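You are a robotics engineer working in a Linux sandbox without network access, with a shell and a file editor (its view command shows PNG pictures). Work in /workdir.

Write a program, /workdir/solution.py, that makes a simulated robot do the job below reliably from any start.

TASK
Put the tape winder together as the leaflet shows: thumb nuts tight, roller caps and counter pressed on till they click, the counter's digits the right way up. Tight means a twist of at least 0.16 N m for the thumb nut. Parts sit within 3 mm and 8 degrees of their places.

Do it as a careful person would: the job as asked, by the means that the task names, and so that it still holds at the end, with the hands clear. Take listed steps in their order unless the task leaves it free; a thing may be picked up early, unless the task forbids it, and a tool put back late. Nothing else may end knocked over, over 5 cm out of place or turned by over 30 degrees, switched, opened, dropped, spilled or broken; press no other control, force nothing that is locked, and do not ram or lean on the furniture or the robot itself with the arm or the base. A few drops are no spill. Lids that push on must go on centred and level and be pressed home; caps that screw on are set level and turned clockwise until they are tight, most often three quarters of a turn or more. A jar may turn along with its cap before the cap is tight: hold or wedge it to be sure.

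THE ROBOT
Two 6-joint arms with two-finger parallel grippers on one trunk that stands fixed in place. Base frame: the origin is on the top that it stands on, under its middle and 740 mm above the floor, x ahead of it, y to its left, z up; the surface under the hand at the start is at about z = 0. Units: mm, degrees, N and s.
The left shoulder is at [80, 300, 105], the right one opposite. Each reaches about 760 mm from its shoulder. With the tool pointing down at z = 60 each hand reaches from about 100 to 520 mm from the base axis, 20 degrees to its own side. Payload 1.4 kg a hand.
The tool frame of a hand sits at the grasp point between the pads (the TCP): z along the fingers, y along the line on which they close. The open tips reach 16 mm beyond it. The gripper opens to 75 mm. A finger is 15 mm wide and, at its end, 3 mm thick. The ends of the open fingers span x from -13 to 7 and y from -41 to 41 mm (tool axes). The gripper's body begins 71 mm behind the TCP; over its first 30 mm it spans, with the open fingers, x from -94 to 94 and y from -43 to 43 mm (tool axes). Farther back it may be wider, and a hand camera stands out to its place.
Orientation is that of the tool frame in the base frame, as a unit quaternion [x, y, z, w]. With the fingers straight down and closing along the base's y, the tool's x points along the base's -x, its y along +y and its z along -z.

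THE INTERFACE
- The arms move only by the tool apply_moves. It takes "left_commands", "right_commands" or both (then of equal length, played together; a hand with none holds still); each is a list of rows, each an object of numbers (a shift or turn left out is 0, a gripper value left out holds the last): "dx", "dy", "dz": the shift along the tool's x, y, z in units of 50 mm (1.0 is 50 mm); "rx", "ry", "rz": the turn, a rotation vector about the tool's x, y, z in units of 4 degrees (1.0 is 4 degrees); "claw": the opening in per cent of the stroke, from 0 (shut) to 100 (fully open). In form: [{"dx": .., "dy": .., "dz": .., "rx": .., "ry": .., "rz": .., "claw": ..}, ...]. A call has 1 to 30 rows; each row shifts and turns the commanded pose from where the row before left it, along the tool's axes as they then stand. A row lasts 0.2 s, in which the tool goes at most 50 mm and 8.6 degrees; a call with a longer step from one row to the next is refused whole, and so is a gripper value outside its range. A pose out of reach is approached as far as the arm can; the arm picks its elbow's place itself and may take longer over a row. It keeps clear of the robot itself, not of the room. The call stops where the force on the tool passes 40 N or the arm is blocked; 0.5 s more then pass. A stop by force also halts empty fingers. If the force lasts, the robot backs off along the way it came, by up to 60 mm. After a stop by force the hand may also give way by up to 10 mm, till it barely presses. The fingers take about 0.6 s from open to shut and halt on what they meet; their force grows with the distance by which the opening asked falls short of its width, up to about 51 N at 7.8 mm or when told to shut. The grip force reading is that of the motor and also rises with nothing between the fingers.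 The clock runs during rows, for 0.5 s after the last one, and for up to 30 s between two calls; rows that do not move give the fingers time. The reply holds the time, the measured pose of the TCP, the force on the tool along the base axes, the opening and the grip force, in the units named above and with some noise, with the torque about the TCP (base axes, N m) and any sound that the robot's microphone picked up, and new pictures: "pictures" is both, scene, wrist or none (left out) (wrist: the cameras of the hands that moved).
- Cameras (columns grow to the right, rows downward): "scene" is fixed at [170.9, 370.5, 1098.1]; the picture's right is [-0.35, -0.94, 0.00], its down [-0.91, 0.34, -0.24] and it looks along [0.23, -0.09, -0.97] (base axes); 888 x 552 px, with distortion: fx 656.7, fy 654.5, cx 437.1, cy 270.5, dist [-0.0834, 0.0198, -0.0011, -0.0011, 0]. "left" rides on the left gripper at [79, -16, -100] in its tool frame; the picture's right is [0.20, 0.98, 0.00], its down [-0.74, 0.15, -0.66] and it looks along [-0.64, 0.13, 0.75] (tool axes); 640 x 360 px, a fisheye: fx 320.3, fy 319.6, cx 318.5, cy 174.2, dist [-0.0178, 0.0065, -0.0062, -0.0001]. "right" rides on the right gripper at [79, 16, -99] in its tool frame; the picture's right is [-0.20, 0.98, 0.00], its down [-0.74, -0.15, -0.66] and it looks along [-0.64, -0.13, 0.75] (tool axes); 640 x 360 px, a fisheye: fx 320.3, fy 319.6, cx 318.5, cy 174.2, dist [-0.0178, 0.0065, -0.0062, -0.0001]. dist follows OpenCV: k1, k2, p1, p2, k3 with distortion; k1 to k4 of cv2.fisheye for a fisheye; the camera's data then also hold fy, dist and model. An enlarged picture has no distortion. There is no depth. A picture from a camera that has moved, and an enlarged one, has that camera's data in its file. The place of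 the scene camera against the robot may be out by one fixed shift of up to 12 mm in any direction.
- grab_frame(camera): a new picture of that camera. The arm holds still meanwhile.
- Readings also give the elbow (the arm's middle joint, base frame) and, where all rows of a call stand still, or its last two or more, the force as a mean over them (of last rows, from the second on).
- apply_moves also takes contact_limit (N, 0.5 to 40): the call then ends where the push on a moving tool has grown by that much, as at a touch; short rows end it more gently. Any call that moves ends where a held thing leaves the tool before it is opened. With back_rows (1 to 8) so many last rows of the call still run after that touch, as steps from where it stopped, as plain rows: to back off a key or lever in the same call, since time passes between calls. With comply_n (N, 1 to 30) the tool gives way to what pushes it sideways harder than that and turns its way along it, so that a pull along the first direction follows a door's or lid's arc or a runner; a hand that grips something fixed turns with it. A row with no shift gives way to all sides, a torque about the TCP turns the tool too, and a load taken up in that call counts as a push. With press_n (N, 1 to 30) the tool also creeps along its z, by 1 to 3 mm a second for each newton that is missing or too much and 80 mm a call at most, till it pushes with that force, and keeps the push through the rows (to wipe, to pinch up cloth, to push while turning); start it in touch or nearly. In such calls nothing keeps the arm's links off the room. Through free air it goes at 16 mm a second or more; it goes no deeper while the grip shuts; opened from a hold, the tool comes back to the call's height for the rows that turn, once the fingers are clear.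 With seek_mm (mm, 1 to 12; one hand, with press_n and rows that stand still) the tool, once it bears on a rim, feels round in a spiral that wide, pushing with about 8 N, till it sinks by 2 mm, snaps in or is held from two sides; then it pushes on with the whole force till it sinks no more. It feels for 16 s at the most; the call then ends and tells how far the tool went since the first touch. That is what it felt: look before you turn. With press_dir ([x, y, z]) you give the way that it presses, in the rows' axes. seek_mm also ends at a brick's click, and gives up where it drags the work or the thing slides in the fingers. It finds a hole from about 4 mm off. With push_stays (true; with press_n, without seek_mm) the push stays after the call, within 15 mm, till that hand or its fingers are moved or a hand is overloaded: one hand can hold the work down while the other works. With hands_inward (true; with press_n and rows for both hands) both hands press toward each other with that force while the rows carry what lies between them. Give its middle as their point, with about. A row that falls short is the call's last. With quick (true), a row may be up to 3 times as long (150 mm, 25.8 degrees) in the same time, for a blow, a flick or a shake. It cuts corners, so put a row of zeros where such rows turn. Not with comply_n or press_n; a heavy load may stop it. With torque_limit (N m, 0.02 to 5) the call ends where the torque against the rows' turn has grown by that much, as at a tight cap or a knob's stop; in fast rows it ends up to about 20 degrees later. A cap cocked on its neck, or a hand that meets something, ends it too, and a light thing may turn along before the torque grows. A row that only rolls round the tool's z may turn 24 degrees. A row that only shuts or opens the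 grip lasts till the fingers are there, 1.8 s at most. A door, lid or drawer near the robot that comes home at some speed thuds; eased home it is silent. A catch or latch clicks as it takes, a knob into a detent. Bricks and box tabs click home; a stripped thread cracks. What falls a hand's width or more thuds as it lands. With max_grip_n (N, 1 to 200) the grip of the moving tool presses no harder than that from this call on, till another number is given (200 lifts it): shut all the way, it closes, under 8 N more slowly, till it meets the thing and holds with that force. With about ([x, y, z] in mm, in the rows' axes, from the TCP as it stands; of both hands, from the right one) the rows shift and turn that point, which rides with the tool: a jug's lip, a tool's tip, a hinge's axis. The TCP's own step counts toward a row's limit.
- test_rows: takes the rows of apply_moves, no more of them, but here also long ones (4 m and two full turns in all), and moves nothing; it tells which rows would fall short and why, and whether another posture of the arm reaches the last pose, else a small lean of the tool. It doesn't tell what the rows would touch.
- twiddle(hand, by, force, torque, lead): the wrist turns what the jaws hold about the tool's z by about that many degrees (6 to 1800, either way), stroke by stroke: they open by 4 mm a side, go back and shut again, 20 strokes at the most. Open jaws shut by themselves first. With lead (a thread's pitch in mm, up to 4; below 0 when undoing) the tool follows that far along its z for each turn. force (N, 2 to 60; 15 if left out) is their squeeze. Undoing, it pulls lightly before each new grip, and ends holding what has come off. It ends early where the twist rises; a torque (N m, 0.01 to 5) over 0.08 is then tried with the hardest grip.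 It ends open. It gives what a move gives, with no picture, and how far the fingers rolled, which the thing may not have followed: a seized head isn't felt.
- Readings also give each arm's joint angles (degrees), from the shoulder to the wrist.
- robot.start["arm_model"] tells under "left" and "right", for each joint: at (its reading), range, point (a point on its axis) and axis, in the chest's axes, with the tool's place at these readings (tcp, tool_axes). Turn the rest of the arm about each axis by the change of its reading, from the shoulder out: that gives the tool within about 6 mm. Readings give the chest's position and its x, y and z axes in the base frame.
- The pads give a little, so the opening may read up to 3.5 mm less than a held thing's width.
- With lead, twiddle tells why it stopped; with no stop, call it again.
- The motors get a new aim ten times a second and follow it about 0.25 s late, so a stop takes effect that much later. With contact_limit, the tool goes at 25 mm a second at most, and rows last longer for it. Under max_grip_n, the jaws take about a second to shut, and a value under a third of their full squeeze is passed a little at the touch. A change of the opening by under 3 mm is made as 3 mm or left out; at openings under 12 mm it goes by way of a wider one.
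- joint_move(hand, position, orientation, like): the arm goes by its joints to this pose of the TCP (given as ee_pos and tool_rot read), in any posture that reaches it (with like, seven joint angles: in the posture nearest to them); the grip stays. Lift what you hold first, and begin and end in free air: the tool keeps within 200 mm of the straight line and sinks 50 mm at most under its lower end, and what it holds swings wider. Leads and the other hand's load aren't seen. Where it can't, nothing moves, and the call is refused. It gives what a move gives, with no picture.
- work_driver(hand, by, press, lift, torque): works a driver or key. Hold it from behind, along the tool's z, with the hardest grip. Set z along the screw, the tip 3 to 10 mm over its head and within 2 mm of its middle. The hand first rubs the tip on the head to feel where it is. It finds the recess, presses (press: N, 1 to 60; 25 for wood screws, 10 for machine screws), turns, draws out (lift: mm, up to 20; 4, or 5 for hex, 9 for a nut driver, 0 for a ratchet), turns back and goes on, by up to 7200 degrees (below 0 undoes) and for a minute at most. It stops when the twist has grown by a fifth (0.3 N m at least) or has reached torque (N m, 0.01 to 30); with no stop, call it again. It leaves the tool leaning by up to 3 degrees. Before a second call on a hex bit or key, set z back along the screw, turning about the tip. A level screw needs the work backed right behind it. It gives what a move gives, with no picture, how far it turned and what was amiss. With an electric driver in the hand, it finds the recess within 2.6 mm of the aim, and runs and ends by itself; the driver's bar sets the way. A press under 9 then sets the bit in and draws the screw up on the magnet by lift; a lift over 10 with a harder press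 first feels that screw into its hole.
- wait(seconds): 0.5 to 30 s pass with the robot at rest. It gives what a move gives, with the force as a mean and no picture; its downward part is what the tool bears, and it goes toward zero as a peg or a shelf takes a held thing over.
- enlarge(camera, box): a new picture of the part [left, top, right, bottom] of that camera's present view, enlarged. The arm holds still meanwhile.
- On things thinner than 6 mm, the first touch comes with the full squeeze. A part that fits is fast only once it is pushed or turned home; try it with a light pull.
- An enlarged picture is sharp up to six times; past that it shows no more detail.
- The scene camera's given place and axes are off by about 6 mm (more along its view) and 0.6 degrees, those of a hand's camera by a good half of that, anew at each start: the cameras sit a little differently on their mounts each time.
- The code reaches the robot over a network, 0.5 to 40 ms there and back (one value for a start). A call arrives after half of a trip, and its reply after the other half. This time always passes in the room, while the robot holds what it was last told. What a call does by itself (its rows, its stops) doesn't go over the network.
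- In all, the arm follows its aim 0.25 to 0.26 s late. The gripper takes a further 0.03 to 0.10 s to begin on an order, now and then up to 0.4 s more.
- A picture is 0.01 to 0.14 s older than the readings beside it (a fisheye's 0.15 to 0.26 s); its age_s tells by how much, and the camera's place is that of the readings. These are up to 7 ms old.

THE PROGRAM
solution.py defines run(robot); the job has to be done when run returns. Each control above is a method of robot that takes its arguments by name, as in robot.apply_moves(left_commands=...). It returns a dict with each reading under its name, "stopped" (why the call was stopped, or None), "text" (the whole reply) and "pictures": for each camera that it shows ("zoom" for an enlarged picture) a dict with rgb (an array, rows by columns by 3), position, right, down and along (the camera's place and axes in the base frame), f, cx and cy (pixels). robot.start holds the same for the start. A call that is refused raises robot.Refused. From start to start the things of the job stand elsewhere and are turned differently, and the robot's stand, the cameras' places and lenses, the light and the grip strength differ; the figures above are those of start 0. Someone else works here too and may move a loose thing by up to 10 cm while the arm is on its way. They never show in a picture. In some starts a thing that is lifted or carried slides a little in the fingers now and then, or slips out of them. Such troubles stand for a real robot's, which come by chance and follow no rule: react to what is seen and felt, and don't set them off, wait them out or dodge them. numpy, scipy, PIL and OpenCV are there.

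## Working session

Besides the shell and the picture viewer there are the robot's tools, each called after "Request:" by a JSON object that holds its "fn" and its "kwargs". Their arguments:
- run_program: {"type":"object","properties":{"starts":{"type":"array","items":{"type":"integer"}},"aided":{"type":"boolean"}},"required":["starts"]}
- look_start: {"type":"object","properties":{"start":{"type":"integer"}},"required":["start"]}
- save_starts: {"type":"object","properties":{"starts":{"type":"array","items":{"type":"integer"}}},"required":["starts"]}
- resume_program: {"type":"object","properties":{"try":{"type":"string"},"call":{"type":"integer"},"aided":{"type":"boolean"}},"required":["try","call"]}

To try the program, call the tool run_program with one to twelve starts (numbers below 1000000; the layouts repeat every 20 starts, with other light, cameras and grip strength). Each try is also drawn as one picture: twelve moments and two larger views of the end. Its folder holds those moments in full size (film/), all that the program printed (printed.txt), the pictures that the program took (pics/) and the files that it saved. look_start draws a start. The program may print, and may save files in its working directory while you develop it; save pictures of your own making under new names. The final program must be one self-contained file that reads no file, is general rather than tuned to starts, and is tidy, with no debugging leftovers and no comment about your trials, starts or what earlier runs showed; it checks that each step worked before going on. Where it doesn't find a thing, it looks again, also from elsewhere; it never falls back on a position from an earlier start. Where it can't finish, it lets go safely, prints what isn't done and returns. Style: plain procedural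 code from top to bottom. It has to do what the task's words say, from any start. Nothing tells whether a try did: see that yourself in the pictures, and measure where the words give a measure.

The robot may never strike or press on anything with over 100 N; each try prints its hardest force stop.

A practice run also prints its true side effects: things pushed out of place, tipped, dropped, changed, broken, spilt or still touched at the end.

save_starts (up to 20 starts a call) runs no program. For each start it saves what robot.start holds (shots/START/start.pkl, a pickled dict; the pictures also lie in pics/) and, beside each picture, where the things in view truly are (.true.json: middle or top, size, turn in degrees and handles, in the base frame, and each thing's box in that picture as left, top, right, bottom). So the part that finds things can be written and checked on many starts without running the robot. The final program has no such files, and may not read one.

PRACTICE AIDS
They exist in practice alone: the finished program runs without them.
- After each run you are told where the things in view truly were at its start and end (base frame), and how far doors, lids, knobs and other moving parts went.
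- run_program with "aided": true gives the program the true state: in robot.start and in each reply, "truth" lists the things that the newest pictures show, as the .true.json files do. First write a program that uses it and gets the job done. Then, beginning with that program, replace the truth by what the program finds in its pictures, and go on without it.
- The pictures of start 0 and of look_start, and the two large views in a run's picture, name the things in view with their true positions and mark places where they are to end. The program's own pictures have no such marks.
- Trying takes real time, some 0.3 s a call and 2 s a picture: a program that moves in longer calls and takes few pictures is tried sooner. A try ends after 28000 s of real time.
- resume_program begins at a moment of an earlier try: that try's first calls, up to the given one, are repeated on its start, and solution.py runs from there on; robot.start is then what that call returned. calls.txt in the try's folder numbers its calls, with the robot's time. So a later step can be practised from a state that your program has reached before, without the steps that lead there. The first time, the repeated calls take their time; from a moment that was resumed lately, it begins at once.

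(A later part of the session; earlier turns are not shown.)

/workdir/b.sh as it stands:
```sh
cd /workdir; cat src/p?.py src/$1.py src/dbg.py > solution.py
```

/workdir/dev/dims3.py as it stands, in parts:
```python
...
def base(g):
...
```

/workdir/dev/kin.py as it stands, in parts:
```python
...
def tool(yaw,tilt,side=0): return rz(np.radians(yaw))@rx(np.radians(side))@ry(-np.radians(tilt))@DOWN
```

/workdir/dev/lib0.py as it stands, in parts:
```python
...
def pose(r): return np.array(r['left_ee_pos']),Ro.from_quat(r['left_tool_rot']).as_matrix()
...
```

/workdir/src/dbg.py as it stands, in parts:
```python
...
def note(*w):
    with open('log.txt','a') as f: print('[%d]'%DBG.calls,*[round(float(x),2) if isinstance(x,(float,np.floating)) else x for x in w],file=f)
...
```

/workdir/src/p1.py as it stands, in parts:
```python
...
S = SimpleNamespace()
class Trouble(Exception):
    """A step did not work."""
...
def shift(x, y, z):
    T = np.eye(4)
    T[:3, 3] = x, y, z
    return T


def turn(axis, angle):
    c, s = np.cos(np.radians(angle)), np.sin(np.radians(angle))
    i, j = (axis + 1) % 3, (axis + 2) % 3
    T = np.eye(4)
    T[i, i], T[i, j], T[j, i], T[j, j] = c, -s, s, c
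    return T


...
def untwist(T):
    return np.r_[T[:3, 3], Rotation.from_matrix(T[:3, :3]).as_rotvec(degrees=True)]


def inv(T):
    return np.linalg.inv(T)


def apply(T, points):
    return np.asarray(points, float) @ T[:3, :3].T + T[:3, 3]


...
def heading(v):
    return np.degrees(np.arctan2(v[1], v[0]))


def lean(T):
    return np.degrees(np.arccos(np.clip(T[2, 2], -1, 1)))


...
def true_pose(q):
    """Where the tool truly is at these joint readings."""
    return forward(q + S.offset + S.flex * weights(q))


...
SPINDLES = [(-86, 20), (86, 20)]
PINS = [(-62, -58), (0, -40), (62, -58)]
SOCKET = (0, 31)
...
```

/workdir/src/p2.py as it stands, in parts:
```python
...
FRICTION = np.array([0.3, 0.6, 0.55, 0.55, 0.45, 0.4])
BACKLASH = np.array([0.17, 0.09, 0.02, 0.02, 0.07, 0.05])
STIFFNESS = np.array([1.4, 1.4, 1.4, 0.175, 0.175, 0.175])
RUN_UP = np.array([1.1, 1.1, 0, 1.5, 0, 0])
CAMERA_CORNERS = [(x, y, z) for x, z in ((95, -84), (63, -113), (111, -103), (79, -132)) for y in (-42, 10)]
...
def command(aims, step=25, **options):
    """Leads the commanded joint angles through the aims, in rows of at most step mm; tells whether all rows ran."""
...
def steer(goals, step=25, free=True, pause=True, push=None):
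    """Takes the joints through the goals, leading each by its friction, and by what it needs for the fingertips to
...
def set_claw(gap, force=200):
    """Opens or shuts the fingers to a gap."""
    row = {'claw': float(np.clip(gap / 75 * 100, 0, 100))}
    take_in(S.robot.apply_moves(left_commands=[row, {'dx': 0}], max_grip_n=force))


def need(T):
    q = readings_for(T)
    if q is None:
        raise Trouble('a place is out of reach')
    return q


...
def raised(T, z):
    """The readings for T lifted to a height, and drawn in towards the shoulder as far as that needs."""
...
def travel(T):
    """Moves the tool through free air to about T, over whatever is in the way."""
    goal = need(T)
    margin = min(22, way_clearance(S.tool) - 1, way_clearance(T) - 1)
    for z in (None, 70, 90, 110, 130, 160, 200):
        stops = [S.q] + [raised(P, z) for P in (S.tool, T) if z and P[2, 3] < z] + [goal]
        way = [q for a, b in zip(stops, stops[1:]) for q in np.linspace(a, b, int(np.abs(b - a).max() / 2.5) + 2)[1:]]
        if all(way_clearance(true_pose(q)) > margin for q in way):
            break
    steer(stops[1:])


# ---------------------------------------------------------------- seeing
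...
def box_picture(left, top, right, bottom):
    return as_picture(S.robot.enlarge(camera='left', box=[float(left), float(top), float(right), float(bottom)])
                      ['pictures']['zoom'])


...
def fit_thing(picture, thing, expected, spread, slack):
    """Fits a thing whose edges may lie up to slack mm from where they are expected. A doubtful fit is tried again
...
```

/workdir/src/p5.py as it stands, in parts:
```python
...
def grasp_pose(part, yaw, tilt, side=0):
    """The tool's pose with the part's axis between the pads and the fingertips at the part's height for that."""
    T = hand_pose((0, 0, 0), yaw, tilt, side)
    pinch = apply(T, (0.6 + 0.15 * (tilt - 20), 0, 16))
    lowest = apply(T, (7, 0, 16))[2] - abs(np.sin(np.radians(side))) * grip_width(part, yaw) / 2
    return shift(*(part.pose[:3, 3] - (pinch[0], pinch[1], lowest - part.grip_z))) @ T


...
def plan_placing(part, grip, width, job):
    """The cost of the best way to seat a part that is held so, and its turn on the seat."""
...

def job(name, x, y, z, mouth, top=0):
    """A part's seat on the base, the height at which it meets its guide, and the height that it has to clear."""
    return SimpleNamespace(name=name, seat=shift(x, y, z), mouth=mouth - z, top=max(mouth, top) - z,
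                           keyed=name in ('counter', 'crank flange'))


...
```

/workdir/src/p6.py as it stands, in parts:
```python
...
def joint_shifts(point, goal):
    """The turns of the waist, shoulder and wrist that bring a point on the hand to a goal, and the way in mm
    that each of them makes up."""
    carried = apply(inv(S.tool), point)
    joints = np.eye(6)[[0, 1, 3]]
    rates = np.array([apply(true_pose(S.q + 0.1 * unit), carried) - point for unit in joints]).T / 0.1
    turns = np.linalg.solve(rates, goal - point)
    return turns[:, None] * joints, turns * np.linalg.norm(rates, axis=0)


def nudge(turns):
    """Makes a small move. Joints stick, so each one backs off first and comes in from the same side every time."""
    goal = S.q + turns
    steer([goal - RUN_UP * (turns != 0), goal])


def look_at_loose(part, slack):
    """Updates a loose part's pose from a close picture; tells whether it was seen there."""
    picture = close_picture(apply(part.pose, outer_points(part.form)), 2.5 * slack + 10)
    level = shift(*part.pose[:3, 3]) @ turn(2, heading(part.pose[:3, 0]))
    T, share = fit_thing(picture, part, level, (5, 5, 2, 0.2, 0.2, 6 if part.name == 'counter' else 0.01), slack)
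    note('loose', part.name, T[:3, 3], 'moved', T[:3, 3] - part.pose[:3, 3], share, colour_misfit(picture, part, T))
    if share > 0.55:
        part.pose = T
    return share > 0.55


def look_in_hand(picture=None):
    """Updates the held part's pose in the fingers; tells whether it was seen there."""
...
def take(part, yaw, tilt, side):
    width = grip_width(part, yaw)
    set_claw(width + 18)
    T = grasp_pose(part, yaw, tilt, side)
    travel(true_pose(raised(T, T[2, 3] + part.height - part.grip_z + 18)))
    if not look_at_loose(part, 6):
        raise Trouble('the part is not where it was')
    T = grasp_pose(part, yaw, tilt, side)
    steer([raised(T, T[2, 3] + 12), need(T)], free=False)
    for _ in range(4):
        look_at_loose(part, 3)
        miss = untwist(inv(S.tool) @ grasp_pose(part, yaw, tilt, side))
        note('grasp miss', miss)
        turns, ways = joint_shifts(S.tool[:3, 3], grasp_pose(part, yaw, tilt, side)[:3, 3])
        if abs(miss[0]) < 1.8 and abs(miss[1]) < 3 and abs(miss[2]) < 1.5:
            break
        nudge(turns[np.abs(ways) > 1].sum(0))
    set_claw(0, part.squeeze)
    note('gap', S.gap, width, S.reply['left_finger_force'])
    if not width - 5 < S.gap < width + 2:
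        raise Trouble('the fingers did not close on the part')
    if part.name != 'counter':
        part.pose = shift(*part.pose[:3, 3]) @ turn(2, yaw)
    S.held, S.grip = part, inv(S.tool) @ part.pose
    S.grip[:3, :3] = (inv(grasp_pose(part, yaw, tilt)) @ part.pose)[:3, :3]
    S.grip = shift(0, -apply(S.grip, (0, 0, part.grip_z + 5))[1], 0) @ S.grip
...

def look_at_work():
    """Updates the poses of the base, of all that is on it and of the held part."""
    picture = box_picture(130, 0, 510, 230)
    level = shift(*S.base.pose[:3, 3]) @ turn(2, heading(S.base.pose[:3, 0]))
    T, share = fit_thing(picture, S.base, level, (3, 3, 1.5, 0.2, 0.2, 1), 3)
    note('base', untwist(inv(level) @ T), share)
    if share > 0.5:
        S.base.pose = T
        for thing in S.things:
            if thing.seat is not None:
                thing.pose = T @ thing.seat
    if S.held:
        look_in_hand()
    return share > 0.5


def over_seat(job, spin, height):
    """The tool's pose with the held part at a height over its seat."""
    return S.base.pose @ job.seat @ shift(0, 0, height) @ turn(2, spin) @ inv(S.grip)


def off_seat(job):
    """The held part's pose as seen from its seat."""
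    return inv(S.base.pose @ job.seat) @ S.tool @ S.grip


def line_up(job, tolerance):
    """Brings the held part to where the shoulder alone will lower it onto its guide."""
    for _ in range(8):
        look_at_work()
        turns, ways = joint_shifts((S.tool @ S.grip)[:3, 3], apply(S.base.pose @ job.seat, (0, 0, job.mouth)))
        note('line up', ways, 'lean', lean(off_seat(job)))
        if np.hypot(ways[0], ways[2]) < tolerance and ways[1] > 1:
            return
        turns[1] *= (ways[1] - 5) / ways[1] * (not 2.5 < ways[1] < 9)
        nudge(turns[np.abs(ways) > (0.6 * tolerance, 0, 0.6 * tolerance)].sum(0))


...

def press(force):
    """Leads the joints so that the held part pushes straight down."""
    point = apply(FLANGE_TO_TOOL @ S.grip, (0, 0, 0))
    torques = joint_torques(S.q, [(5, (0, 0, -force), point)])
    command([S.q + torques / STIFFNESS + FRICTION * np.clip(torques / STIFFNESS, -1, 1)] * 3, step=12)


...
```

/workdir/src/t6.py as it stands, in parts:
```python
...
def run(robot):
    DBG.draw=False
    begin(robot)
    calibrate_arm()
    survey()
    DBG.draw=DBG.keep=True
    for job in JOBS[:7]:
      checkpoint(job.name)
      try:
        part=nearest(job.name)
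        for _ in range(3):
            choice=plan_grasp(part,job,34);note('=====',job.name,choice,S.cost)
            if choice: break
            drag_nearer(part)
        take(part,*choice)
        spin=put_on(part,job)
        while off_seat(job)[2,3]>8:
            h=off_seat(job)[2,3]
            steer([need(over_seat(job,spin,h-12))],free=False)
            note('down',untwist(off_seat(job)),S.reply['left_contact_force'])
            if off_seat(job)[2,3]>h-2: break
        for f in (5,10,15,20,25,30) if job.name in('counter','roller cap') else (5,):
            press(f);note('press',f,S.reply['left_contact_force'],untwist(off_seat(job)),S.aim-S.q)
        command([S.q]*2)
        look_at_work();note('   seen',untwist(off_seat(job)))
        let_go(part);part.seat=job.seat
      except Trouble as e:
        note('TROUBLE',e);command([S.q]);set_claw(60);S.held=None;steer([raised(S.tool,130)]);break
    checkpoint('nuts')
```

```bash
cd /workdir; python3 - <<'E'
p=open('src/p6.py').read()
a=p.index('def nudge');b=p.index('def look_at_loose')
p=p[:a]+'''def settle(point, goal, tolerances):
    """Brings a point on the hand to a goal. Joints stick and jump, so each one that is too far off backs away and
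    creeps in from the same side every time, until it comes to rest near enough."""
    carried, goal_q = apply(inv(S.tool), point), S.q + joint_shifts(point, goal)[0].sum(0)
    for _ in range(4):
        turns, ways = joint_shifts(apply(S.tool, carried), goal)
        off = np.abs(ways) > tolerances
        if not off.any():
            return
        moving = turns[off].any(0)
        goal_q = S.q + turns[off].sum(0)
        end = goal_q + moving * (FRICTION + BACKLASH + S.bias)
        start = end - moving * (2 * (FRICTION + BACKLASH) + RUN_UP)
        run_up = [end - moving * RUN_UP * share for share in np.linspace(0.9, 0, 7)]
        if not command([start, start] + run_up + [end], 12):
            raise Trouble('the arm was stopped: ' + str(S.reply['stopped']))
        S.bias = np.clip(S.bias + 0.6 * moving * (goal_q - S.q), -1.5, 1.5)
        note('   settle', ways, '->', joint_shifts(apply(S.tool, carried), goal)[1], S.bias)


'''+p[b:]
p=p.replace("    carried, goal_q = apply(inv(S.tool), point), S.q + joint_shifts(point, goal)[0].sum(0)\n","    carried = apply(inv(S.tool), point)\n")
a=p.index("    T = grasp_pose(part, yaw, tilt, side)\n    steer([raised");b=p.index("    set_claw(0, part.squeeze)")
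p=p[:a]+'''    T = grasp_pose(part, yaw, tilt, side)
    steer([raised(T, T[2, 3] + 16), need(shift(0, 0, 5) @ T)], step=12)
    for _ in range(3):
        look_at_loose(part, 3)
        goal = grasp_pose(part, yaw, tilt, side)[:3, 3]
        ways = joint_shifts(S.tool[:3, 3], goal)[1]
        note('grasp miss', ways)
        if (np.abs(ways) < 2.2).all():
            break
        settle(S.tool[:3, 3], goal, (1.8, 1.4, 1.6))
        if (np.abs(ways) < 7).all():
            break
    note('grasp miss', untwist(inv(S.tool) @ grasp_pose(part, yaw, tilt, side)))
'''+p[b:]
a=p.index("def look_at_work");b=p.index("def over_seat")
p=p[:a]+'''def look_at_work():
    """Updates the poses of the base, of all that is on it and of the held part."""
    picture = box_picture(130, 0, 510, 230)
    level = shift(*S.base.pose[:3, 3]) @ turn(2, heading(S.base.pose[:3, 0]))
    T, share = fit_thing(picture, S.base, level, (3, 3, 1.5, 0.3, 0.3, 1), 3)
    note('base', untwist(inv(level) @ T), share)
    if share > 0.5:
        S.base.pose = T
        for thing in S.things:
            if thing.seat is not None:
                thing.pose = T @ thing.seat
    if S.held:
        expected = S.tool @ S.grip
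        T, seen = fit_thing(picture, S.held, expected, (0.5, 0.5, 0.5, 0.5, 0.5, 0.5), 1.5)
        note('held?', untwist(inv(expected) @ T), seen)
        if seen < 0.6 or np.abs(untwist(inv(expected) @ T)).max() > 0.35:
            look_in_hand()
    return share > 0.5


'''+p[b:]
a=p.index("def line_up");b=p.index("def press(")
p=p[:a]+'''def way_to_mouth(job):
    return joint_shifts((S.tool @ S.grip)[:3, 3], apply(S.base.pose @ job.seat, (0, 0, job.mouth)))


def line_up(job):
    """Brings the held part to where the shoulder alone will lower it onto its guide."""
    for _ in range(5):
        look_at_work()
        turns, ways = way_to_mouth(job)
        note('line up', ways, 'lean', lean(off_seat(job)))
        if np.hypot(ways[0], ways[2]) < job.play and ways[1] > 1:
            return
        goal = true_pose(S.q + turns[0] + turns[2] + turns[1] * (1 - 5 / ways[1])) @ S.grip
        settle((S.tool @ S.grip)[:3, 3], goal[:3, 3], (0.6 * job.play, 3, 0.6 * job.play))


def put_on(part, job):
    spin = plan_placing(part, S.grip, S.gap, job)[1]
    travel(true_pose(raised(over_seat(job, spin, job.top + 14), 0)))
    if job.top > job.mouth:
        look_at_work()
    steer([need(over_seat(job, spin, height)) for height in (job.top + 7, job.mouth + 7)[job.top == job.mouth:]], step=10)
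    for _ in range(8):
        line_up(job)
        turns, ways = way_to_mouth(job)
        above, down = S.q, turns[1] / ways[1]
        steer([above + down * (ways[1] + 8)], step=3, free=False)
        note('by readings', untwist(off_seat(job)), S.reply['left_contact_force'])
        if off_seat(job)[2, 3] > job.mouth - 4.5:
            look_at_work()
        note('lowered', untwist(off_seat(job)), 'mouth', job.mouth)
        if off_seat(job)[2, 3] < job.mouth - 1.5:
            return spin
        steer([S.q - 6 * down], free=False)
    raise Trouble('the part did not find its guide')


def slide_home(job, spin):
    """Lowers the held part along its guide."""
    for _ in range(6):
        height = off_seat(job)[2, 3]
        heights = np.linspace(height, max(height - 22, 0), 5)[1:]
        steer([need(over_seat(job, spin, z)) for z in heights], step=5, pause=False, push=(0, 0, -3))
        note('down', untwist(off_seat(job)), S.reply['left_contact_force'])
        if off_seat(job)[2, 3] < 2:
            return


'''+p[b:]
open('src/p6.py','w').write(p)
p=open('src/p2.py').read()
p=p.replace("RUN_UP = np.array([1.1, 1.1, 0, 1.5, 0, 0])","RUN_UP = np.array([0.6, 0.6, 0, 1.1, 0, 0])").replace("    steer(stops[1:])\n","    steer(stops[1:])\n    S.bias = np.zeros(6)\n")
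open('src/p2.py','w').write(p)
p=open('src/p5.py').read()
a=p.index('def job(')
p=p[:a]+'''def job(name, x, y, z, mouth, play, top=0):
    """A part's seat on the base, the height at which it meets its guide, how far aside it may be there, and the
    height that it has to clear."""
    return SimpleNamespace(name=name, seat=shift(x, y, z), mouth=mouth - z, play=play, top=max(mouth, top) - z,
                           keyed=name in ('counter',))


JOBS = ([job('counter', *SOCKET, 14, 21.85, 1.1)] +
        [job('lower flange', x, y, 17.5, 67.1, 1.5) for x, y in SPINDLES] +
        [job('full roll', *SPINDLES[0], 20.5, 37.5, 0.7, 67), job('empty core', *SPINDLES[1], 20.5, 37.5, 0.7, 67)] +
        [job('upper flange', *SPINDLES[0], 40.5, 67.1, 1.5), job('crank flange', *SPINDLES[1], 40.5, 67.1, 1.5)] +
        [job('thumb nut', x, y, 56.5, 67.1, 1) for x, y in SPINDLES] +
        [job('guide roller', x, y, 17.5, 51.9, 1.2) for x, y in PINS] +
        [job('roller cap', x, y, 44, 51.9, 1.1) for x, y in PINS])
'''
open('src/p5.py','w').write(p)
p=open('src/t6.py').read()
a=p.index("        while off_seat");b=p.index("        command([S.q]*2)")
p=p[:a]+'''        slide_home(job,spin)
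        for f in (10,15,20,25,30) if job.name in('counter','roller cap') else ():
            press(f);note('press',f,S.reply['left_contact_force'],untwist(off_seat(job)),S.aim-S.q)
            if 'snap' in S.reply['text']: break
'''+p[b:]
open('src/t6.py','w').write(p)
E
sh b.sh t6
```

```text
(no output)
```

Request:
{"fn": "run_program", "kwargs": {"starts": [2,4]}}

```text
start 2: the program ran to its end; ended at 104 s after 49 calls; force stops 0; side effects: none; picture: runs/020_start2/film.png
truly, at the start (base frame, mm): winder base middle [470.0, 282.0, 34.0], turned -138.0 degrees; lower flange middle [778.0, 445.0, 14.0], turned -135.0 degrees; lower flange middle [693.0, 361.0, 14.0], turned -135.0 degrees; full roll middle [701.0, 539.0, 14.0], turned -135.0 degrees; upper flange middle [375.0, 42.0, 12.0], turned -135.0 degrees; empty core middle [647.0, 484.0, 14.0], turned -135.0 degrees; crank flange middle [290.0, -42.0, 12.0], turned -135.0 degrees; guide roller middle [331.0, 120.0, 16.0], turned -135.0 degrees; guide roller middle [293.0, 82.0, 16.0], turned -135.0 degrees; guide roller middle [255.0, 44.0, 16.0], turned -135.0 degrees; thumb nut middle [170.0, 47.0, 13.0], turned 135.0 degrees; thumb nut middle [214.0, 3.0, 13.0], turned 135.0 degrees; roller cap middle [287.0, 164.0, 11.0], turned 135.0 degrees; roller cap middle [249.0, 126.0, 11.0], turned 135.0 degrees; roller cap middle [211.0, 88.0, 11.0], turned 135.0 degrees; counter middle [595.0, 433.0, 23.0], turned -135.0 degrees
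truly, at the end (base frame, mm): winder base middle [470.0, 282.0, 34.0], turned -138.0 degrees; lower flange middle [778.0, 445.0, 14.0], turned -135.0 degrees; lower flange middle [693.0, 361.0, 14.0], turned -135.0 degrees; full roll middle [701.0, 539.0, 14.0], turned -135.0 degrees; upper flange middle [375.0, 42.0, 12.0], turned -135.0 degrees; empty core middle [647.0, 484.0, 14.0], turned -135.0 degrees; crank flange middle [290.0, -42.0, 12.0], turned -135.0 degrees; guide roller middle [331.0, 120.0, 16.0], turned -135.0 degrees; guide roller middle [293.0, 82.0, 16.0], turned -135.0 degrees; guide roller middle [255.0, 44.0, 16.0], turned -135.0 degrees; thumb nut middle [170.0, 47.0, 13.0], turned 135.0 degrees; thumb nut middle [214.0, 3.0, 13.0], turned 135.0 degrees; roller cap middle [287.0, 164.0, 11.0], turned 135.0 degrees; roller cap middle [249.0, 126.0, 11.0], turned 135.0 degrees; roller cap middle [211.0, 88.0, 11.0], turned 135.0 degrees; counter middle [596.0, 432.0, 23.0], turned -138.0 degrees

start 4: the program ran to its end; ended at 290 s after 150 calls; force stops 0; side effects: none; picture: runs/020_start4/film.png
truly, at the start (base frame, mm): winder base middle [423.0, 244.0, 34.0], turned -140.0 degrees; lower flange middle [742.0, 410.0, 14.0], turned -135.0 degrees; lower flange middle [658.0, 325.0, 14.0], turned -135.0 degrees; full roll middle [666.0, 503.0, 14.0], turned -135.0 degrees; upper flange middle [339.0, 7.0, 12.0], turned -135.0 degrees; empty core middle [612.0, 449.0, 14.0], turned -135.0 degrees; crank flange middle [255.0, -78.0, 12.0], turned -135.0 degrees; guide roller middle [296.0, 85.0, 16.0], turned -135.0 degrees; guide roller middle [257.0, 47.0, 16.0], turned -135.0 degrees; guide roller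 middle [219.0, 8.0, 16.0], turned -135.0 degrees; thumb nut middle [134.0, 11.0, 13.0], turned 135.0 degrees; thumb nut middle [178.0, -33.0, 13.0], turned 135.0 degrees; roller cap middle [252.0, 129.0, 11.0], turned 135.0 degrees; roller cap middle [214.0, 91.0, 11.0], turned 135.0 degrees; roller cap middle [175.0, 52.0, 11.0], turned 135.0 degrees; counter middle [560.0, 397.0, 23.0], turned -135.0 degrees
truly, at the end (base frame, mm): winder base middle [423.0, 244.0, 34.0], turned -140.0 degrees; lower flange middle [370.0, 173.0, 28.0], turned -162.0 degrees; lower flange middle [501.0, 284.0, 28.0], turned -157.0 degrees; full roll middle [637.0, 503.0, 14.0], turned -134.0 degrees; upper flange middle [339.0, 7.0, 12.0], turned -135.0 degrees; empty core middle [597.0, 447.0, 14.0], turned -134.0 degrees; crank flange middle [255.0, -78.0, 12.0], turned -135.0 degrees; guide roller middle [296.0, 85.0, 16.0], turned -135.0 degrees; guide roller middle [257.0, 47.0, 16.0], turned -135.0 degrees; guide roller middle [219.0, 8.0, 16.0], turned -135.0 degrees; thumb nut middle [134.0, 11.0, 13.0], turned 135.0 degrees; thumb nut middle [178.0, -33.0, 13.0], turned 135.0 degrees; roller cap middle [252.0, 129.0, 11.0], turned 135.0 degrees; roller cap middle [214.0, 91.0, 11.0], turned 135.0 degrees; roller cap middle [175.0, 52.0, 11.0], turned 135.0 degrees; counter middle [442.0, 221.0, 33.0], turned -139.0 degrees
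```

```bash
cd /workdir; cut -c1-170 runs/020_start2/log.txt | grep -v '\] held\|\] base \[\|found\|loose' | tail -n +5; tail -n 1 runs/020_start4/log.txt
```

```text
[39] ===== counter (np.float64(45.11624467404488), 22, -5) 20.1
[44] grasp miss [-0.07 -0.31 -0.6 ]
[44] grasp miss [-0.68 -0.3  -0.16  0.27 -0.53 -0.34]
[45] gap 32.2 32 37.8
[46]    >> apply_moves {} | stopped in row 4 (left hand): the held thing left the tool; the commanded pose is now the measured one
[46] TROUBLE the arm was stopped: stopped in row 4 (left hand): the held thing left the tool; the commanded pose is now the measured one
[49] CHECKPOINT nuts
[49] real s 98.19 sim t 103.6
[150] real s 330.04 sim t 290.5
```

```bash
cd /workdir; ls runs | tail -4; cut -c1-170 runs/020_start4/log.txt | grep -v '\] held\|\] base \[\|found' | tail -n +5
```

```text
019_start2
020_start2
020_start4
off
[39] ===== counter (np.float64(45.46534088958913), 16, 0) 13.61
[42] loose counter [559.18 396.35   2.02] moved [-0.48  0.05 -0.36] 0.99 0.51
[44] loose counter [559.16 395.53   1.11] moved [-0.02 -0.83 -0.91] 0.9 1.07
[44] grasp miss [ 0.91  3.49 -0.95]
[45]    settle [ 0.91  3.49 -0.95] -> [ 0.49 -0.73 -1.76] [ 0.   -0.13  0.    0.    0.    0.  ]
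[46]    settle [ 0.49 -0.73 -1.76] -> [-0.76 -1.75 -2.52] [ 0.   -0.13  0.   -0.11  0.    0.  ]
[47]    settle [-0.76 -1.75 -2.52] -> [-0.52 -1.52 -1.35] [ 0.   -0.33  0.   -0.44  0.    0.  ]
[48]    settle [-0.52 -1.52 -1.35] -> [-1.43  0.37 -2.31] [ 0.   -0.03  0.   -0.44  0.    0.  ]
[48] grasp miss [-2.5  -0.11  0.92  0.27 -0.73 -0.56]
[49] gap 31.3 32 38.4
[54] line up [-0.64  6.05 -1.79] lean 0.21
[55]    settle [-0.65  1.05 -1.79] -> [-1.84  1.36  0.71] [0.   0.   0.   0.15 0.   0.  ]
[56]    settle [-1.84  1.36  0.71] -> [-1.63  1.16 -1.3 ] [-0.11  0.    0.   -0.09  0.    0.  ]
[57]    settle [-1.63  1.16 -1.3 ] -> [-1.94  1.45  0.42] [-0.28  0.    0.   -0.11  0.    0.  ]
[58]    settle [-1.94  1.45  0.42] -> [-1.13  1.42  0.67] [-0.37  0.    0.   -0.11  0.    0.  ]
[59] line up [-0.03  5.42  0.5 ] lean 0.5
[60] by readings [ 0.54 -1.59  1.52 -1.04 -1.07  0.81] [-1.3, 0.9, 2.3]
[60] lowered [ 0.54 -1.59  1.52 -1.04 -1.07  0.81] mouth 7.85
[61] down [ 0.66 -0.74  1.15 -0.3  -0.05  0.17] [0.6, 0.0, 5.6]
[62] press 10 [2.1, 0.7, 12.7] [ 0.9  -1.3   0.13 -0.4  -0.2   0.06] [ 0.06  3.15  2.27  0.94 -0.43  0.24]
[63] press 15 [1.8, 0.3, 16.4] [ 1.57 -1.21 -0.2  -0.56 -0.31  0.02] [-0.09  4.39  3.44  1.02 -0.77  0.08]
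[64]    >> apply_moves {} | heard: snap
[64] press 20 [-4.0, 1.7, 20.6] [ 1.41 -2.55 -1.86 -0.85 -0.55  0.31] [ 0.14  5.58  4.21  1.3  -1.01  0.06]
[66]    seen [ 0.44 -1.31  0.03 -0.71 -0.17  0.21]
[68] CHECKPOINT lower flange
[68] ===== lower flange (np.float64(-7.603496551721923), 34, 0) 11.21
[71] loose lower flange [657.24 322.92  -0.02] moved [ 0.14 -2.07 -2.55] 0.85 0.36
[73] loose lower flange [657.06 322.95  -0.28] moved [-0.18  0.03 -0.25] 0.91 0.36
[73] grasp miss [-0.43  4.74 -1.05]
[74]    settle [-0.43  4.74 -1.05] -> [-0.52  1.52 -1.99] [0.  0.4 0.  0.  0.  0. ]
[75]    settle [-0.52  1.52 -1.99] -> [-1.47 -1.81  0.75] [0.   0.46 0.   0.42 0.   0.  ]
[76]    settle [-1.47 -1.81  0.75] -> [-1.66 -1.79  0.83] [0.   0.43 0.   0.42 0.   0.  ]
[77]    settle [-1.66 -1.79  0.83] -> [-2.71 -1.93  1.62] [0.   0.25 0.   0.42 0.   0.  ]
[77] grasp miss [ 0.64  2.44 -1.99 -0.22  0.23  0.14]
[78] gap 23.0 24 22.1
[83] line up [-0.24  6.16 -1.93] lean 0.75
[84]    settle [-0.24  1.15 -1.93] -> [-1.53  1.45 -0.48] [ 0.    0.    0.   -0.12  0.    0.  ]
[85]    settle [-1.53  1.45 -0.48] -> [-3.85  1.07 -0.63] [-0.3   0.    0.   -0.12  0.    0.  ]
[86]    settle [-3.85  1.07 -0.63] -> [-1.47  1.07 -1.07] [-0.39  0.    0.   -0.12  0.    0.  ]
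[87]    settle [-1.47  1.07 -1.07] -> [-0.06 -0.35  0.21] [-0.41  0.    0.    0.12  0.    0.  ]
[88] line up [ 0.97  4.17 -0.46] lean 0.81
[89] by readings [  0.93  -1.35  42.41  -2.45  -0.64 111.26] [0.0, 1.1, 0.5]
[89] lowered [  0.93  -1.35  42.41  -2.45  -0.64 111.26] mouth 49.6
[90] down [  1.34   0.19  13.38  -0.92   0.43 110.16] [2.2, 0.4, 0.8]
[91] down [  1.23  -0.19   1.12  -0.17   0.56 110.12] [-0.9, 0.6, 6.6]
[93]    seen [  0.25   0.18   0.39   0.05   0.61 110.27]
[95] CHECKPOINT lower flange
[95] ===== lower flange None inf
[97] tray [655.28 405.64   0.     0.     0.    48.  ] 0.73
[97] drag 40 -90 [-130.61  -38.73    0.  ]
[100] loose lower flange [743.39 407.92   0.63] moved [ 4.1  -1.72 -3.03] 0.76 0.36
[102] finger [-0.01 -0.44 -1.02] [2.8, 0.1, 4.4]
[103] finger [ 2.18 -0.31 -0.4 ] [4.7, 2.1, 2.8]
[104] loose lower flange [718.56 399.23   0.63] moved [ 5.49  0.87 -0.  ] 0.8 0.36
[105] finger [ 2.49 -0.52  0.21] [7.2, 1.1, 4.0]
[106] loose lower flange [687.35 389.67   1.21] moved [1.13 0.36 0.57] 0.8 0.35
[107] finger [ 1.55 -0.22  0.68] [6.7, 2.7, 2.8]
[108] loose lower flange [655.11 380.45   1.71] moved [1.27 0.5  0.51] 0.8 0.39
[109] finger [ 1.8  -2.1   0.96] [4.2, 1.7, 2.3]
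[110] loose lower flange [623.48 368.54   2.12] moved [0.7  0.24 0.41] 0.81 0.38
[112] ===== lower flange (np.float64(6.934918918292245), 28, 0) 6.29
[116] loose lower flange [622.33 372.3    0.61] moved [-1.15  3.77 -1.51] 0.78 0.38
[118] loose lower flange [622.41 371.69   0.12] moved [ 0.08 -0.61 -0.49] 0.93 0.36
[118] grasp miss [-1.66  0.66 -1.2 ]
[118] grasp miss [-0.79  1.66  0.75  0.07 -0.37  0.1 ]
[119] gap 23.2 24 21.8
[124] line up [-3.14  6.62 -0.56] lean 0.36
[125]    settle [-3.14  1.62 -0.54] -> [-3.79  0.75 -0.9 ] [-0.37  0.    0.    0.    0.    0.  ]
[126]    settle [-3.79  0.75 -0.9 ] -> [0.01 0.85 0.08] [-0.33  0.    0.    0.09  0.    0.  ]
[127] line up [ 0.88  5.52 -0.49] lean 0.24
[128] by readings [  0.85  -1.05  40.98  -2.66   1.86 120.75] [-1.3, -0.3, 0.3]
[128] lowered [  0.85  -1.05  40.98  -2.66   1.86 120.75] mouth 49.6
[129] down [  0.95  -0.42  12.11  -0.88   0.67 120.04] [1.9, 0.5, 0.7]
[130] down [  0.99  -0.3    0.49  -0.3    0.36 119.94] [0.1, 1.2, 8.0]
[132]    seen [  0.58  -0.27   0.37  -0.19   0.38 119.94]
[134] CHECKPOINT full roll
[134] ===== full roll None inf
[136] tray [654.47 420.13   0.     0.     0.    45.  ] 0.85
[136] drag 35 -90 [-32.65  -1.41   0.  ]
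[139] loose full roll [666.73 501.27   1.4 ] moved [ 0.25 -2.86  0.64] 0.85 0.32
[141] finger [-1.39 -2.46 -1.22] [3.9, 0.9, 4.3]
[142] finger [ 1.78 -1.22 -1.1 ] [5.1, 1.0, 4.6]
[143] loose full roll [637.49 501.51   1.1 ] moved [ 0.08  0.27 -0.3 ] 0.64 0.31
[145] ===== full roll None inf
[147] tray [641.49 417.51   0.     0.     0.    48.  ] 0.84
[147] TROUBLE there is no way to draw the full roll nearer
[150] CHECKPOINT nuts
[150] real s 330.04 sim t 290.5
```

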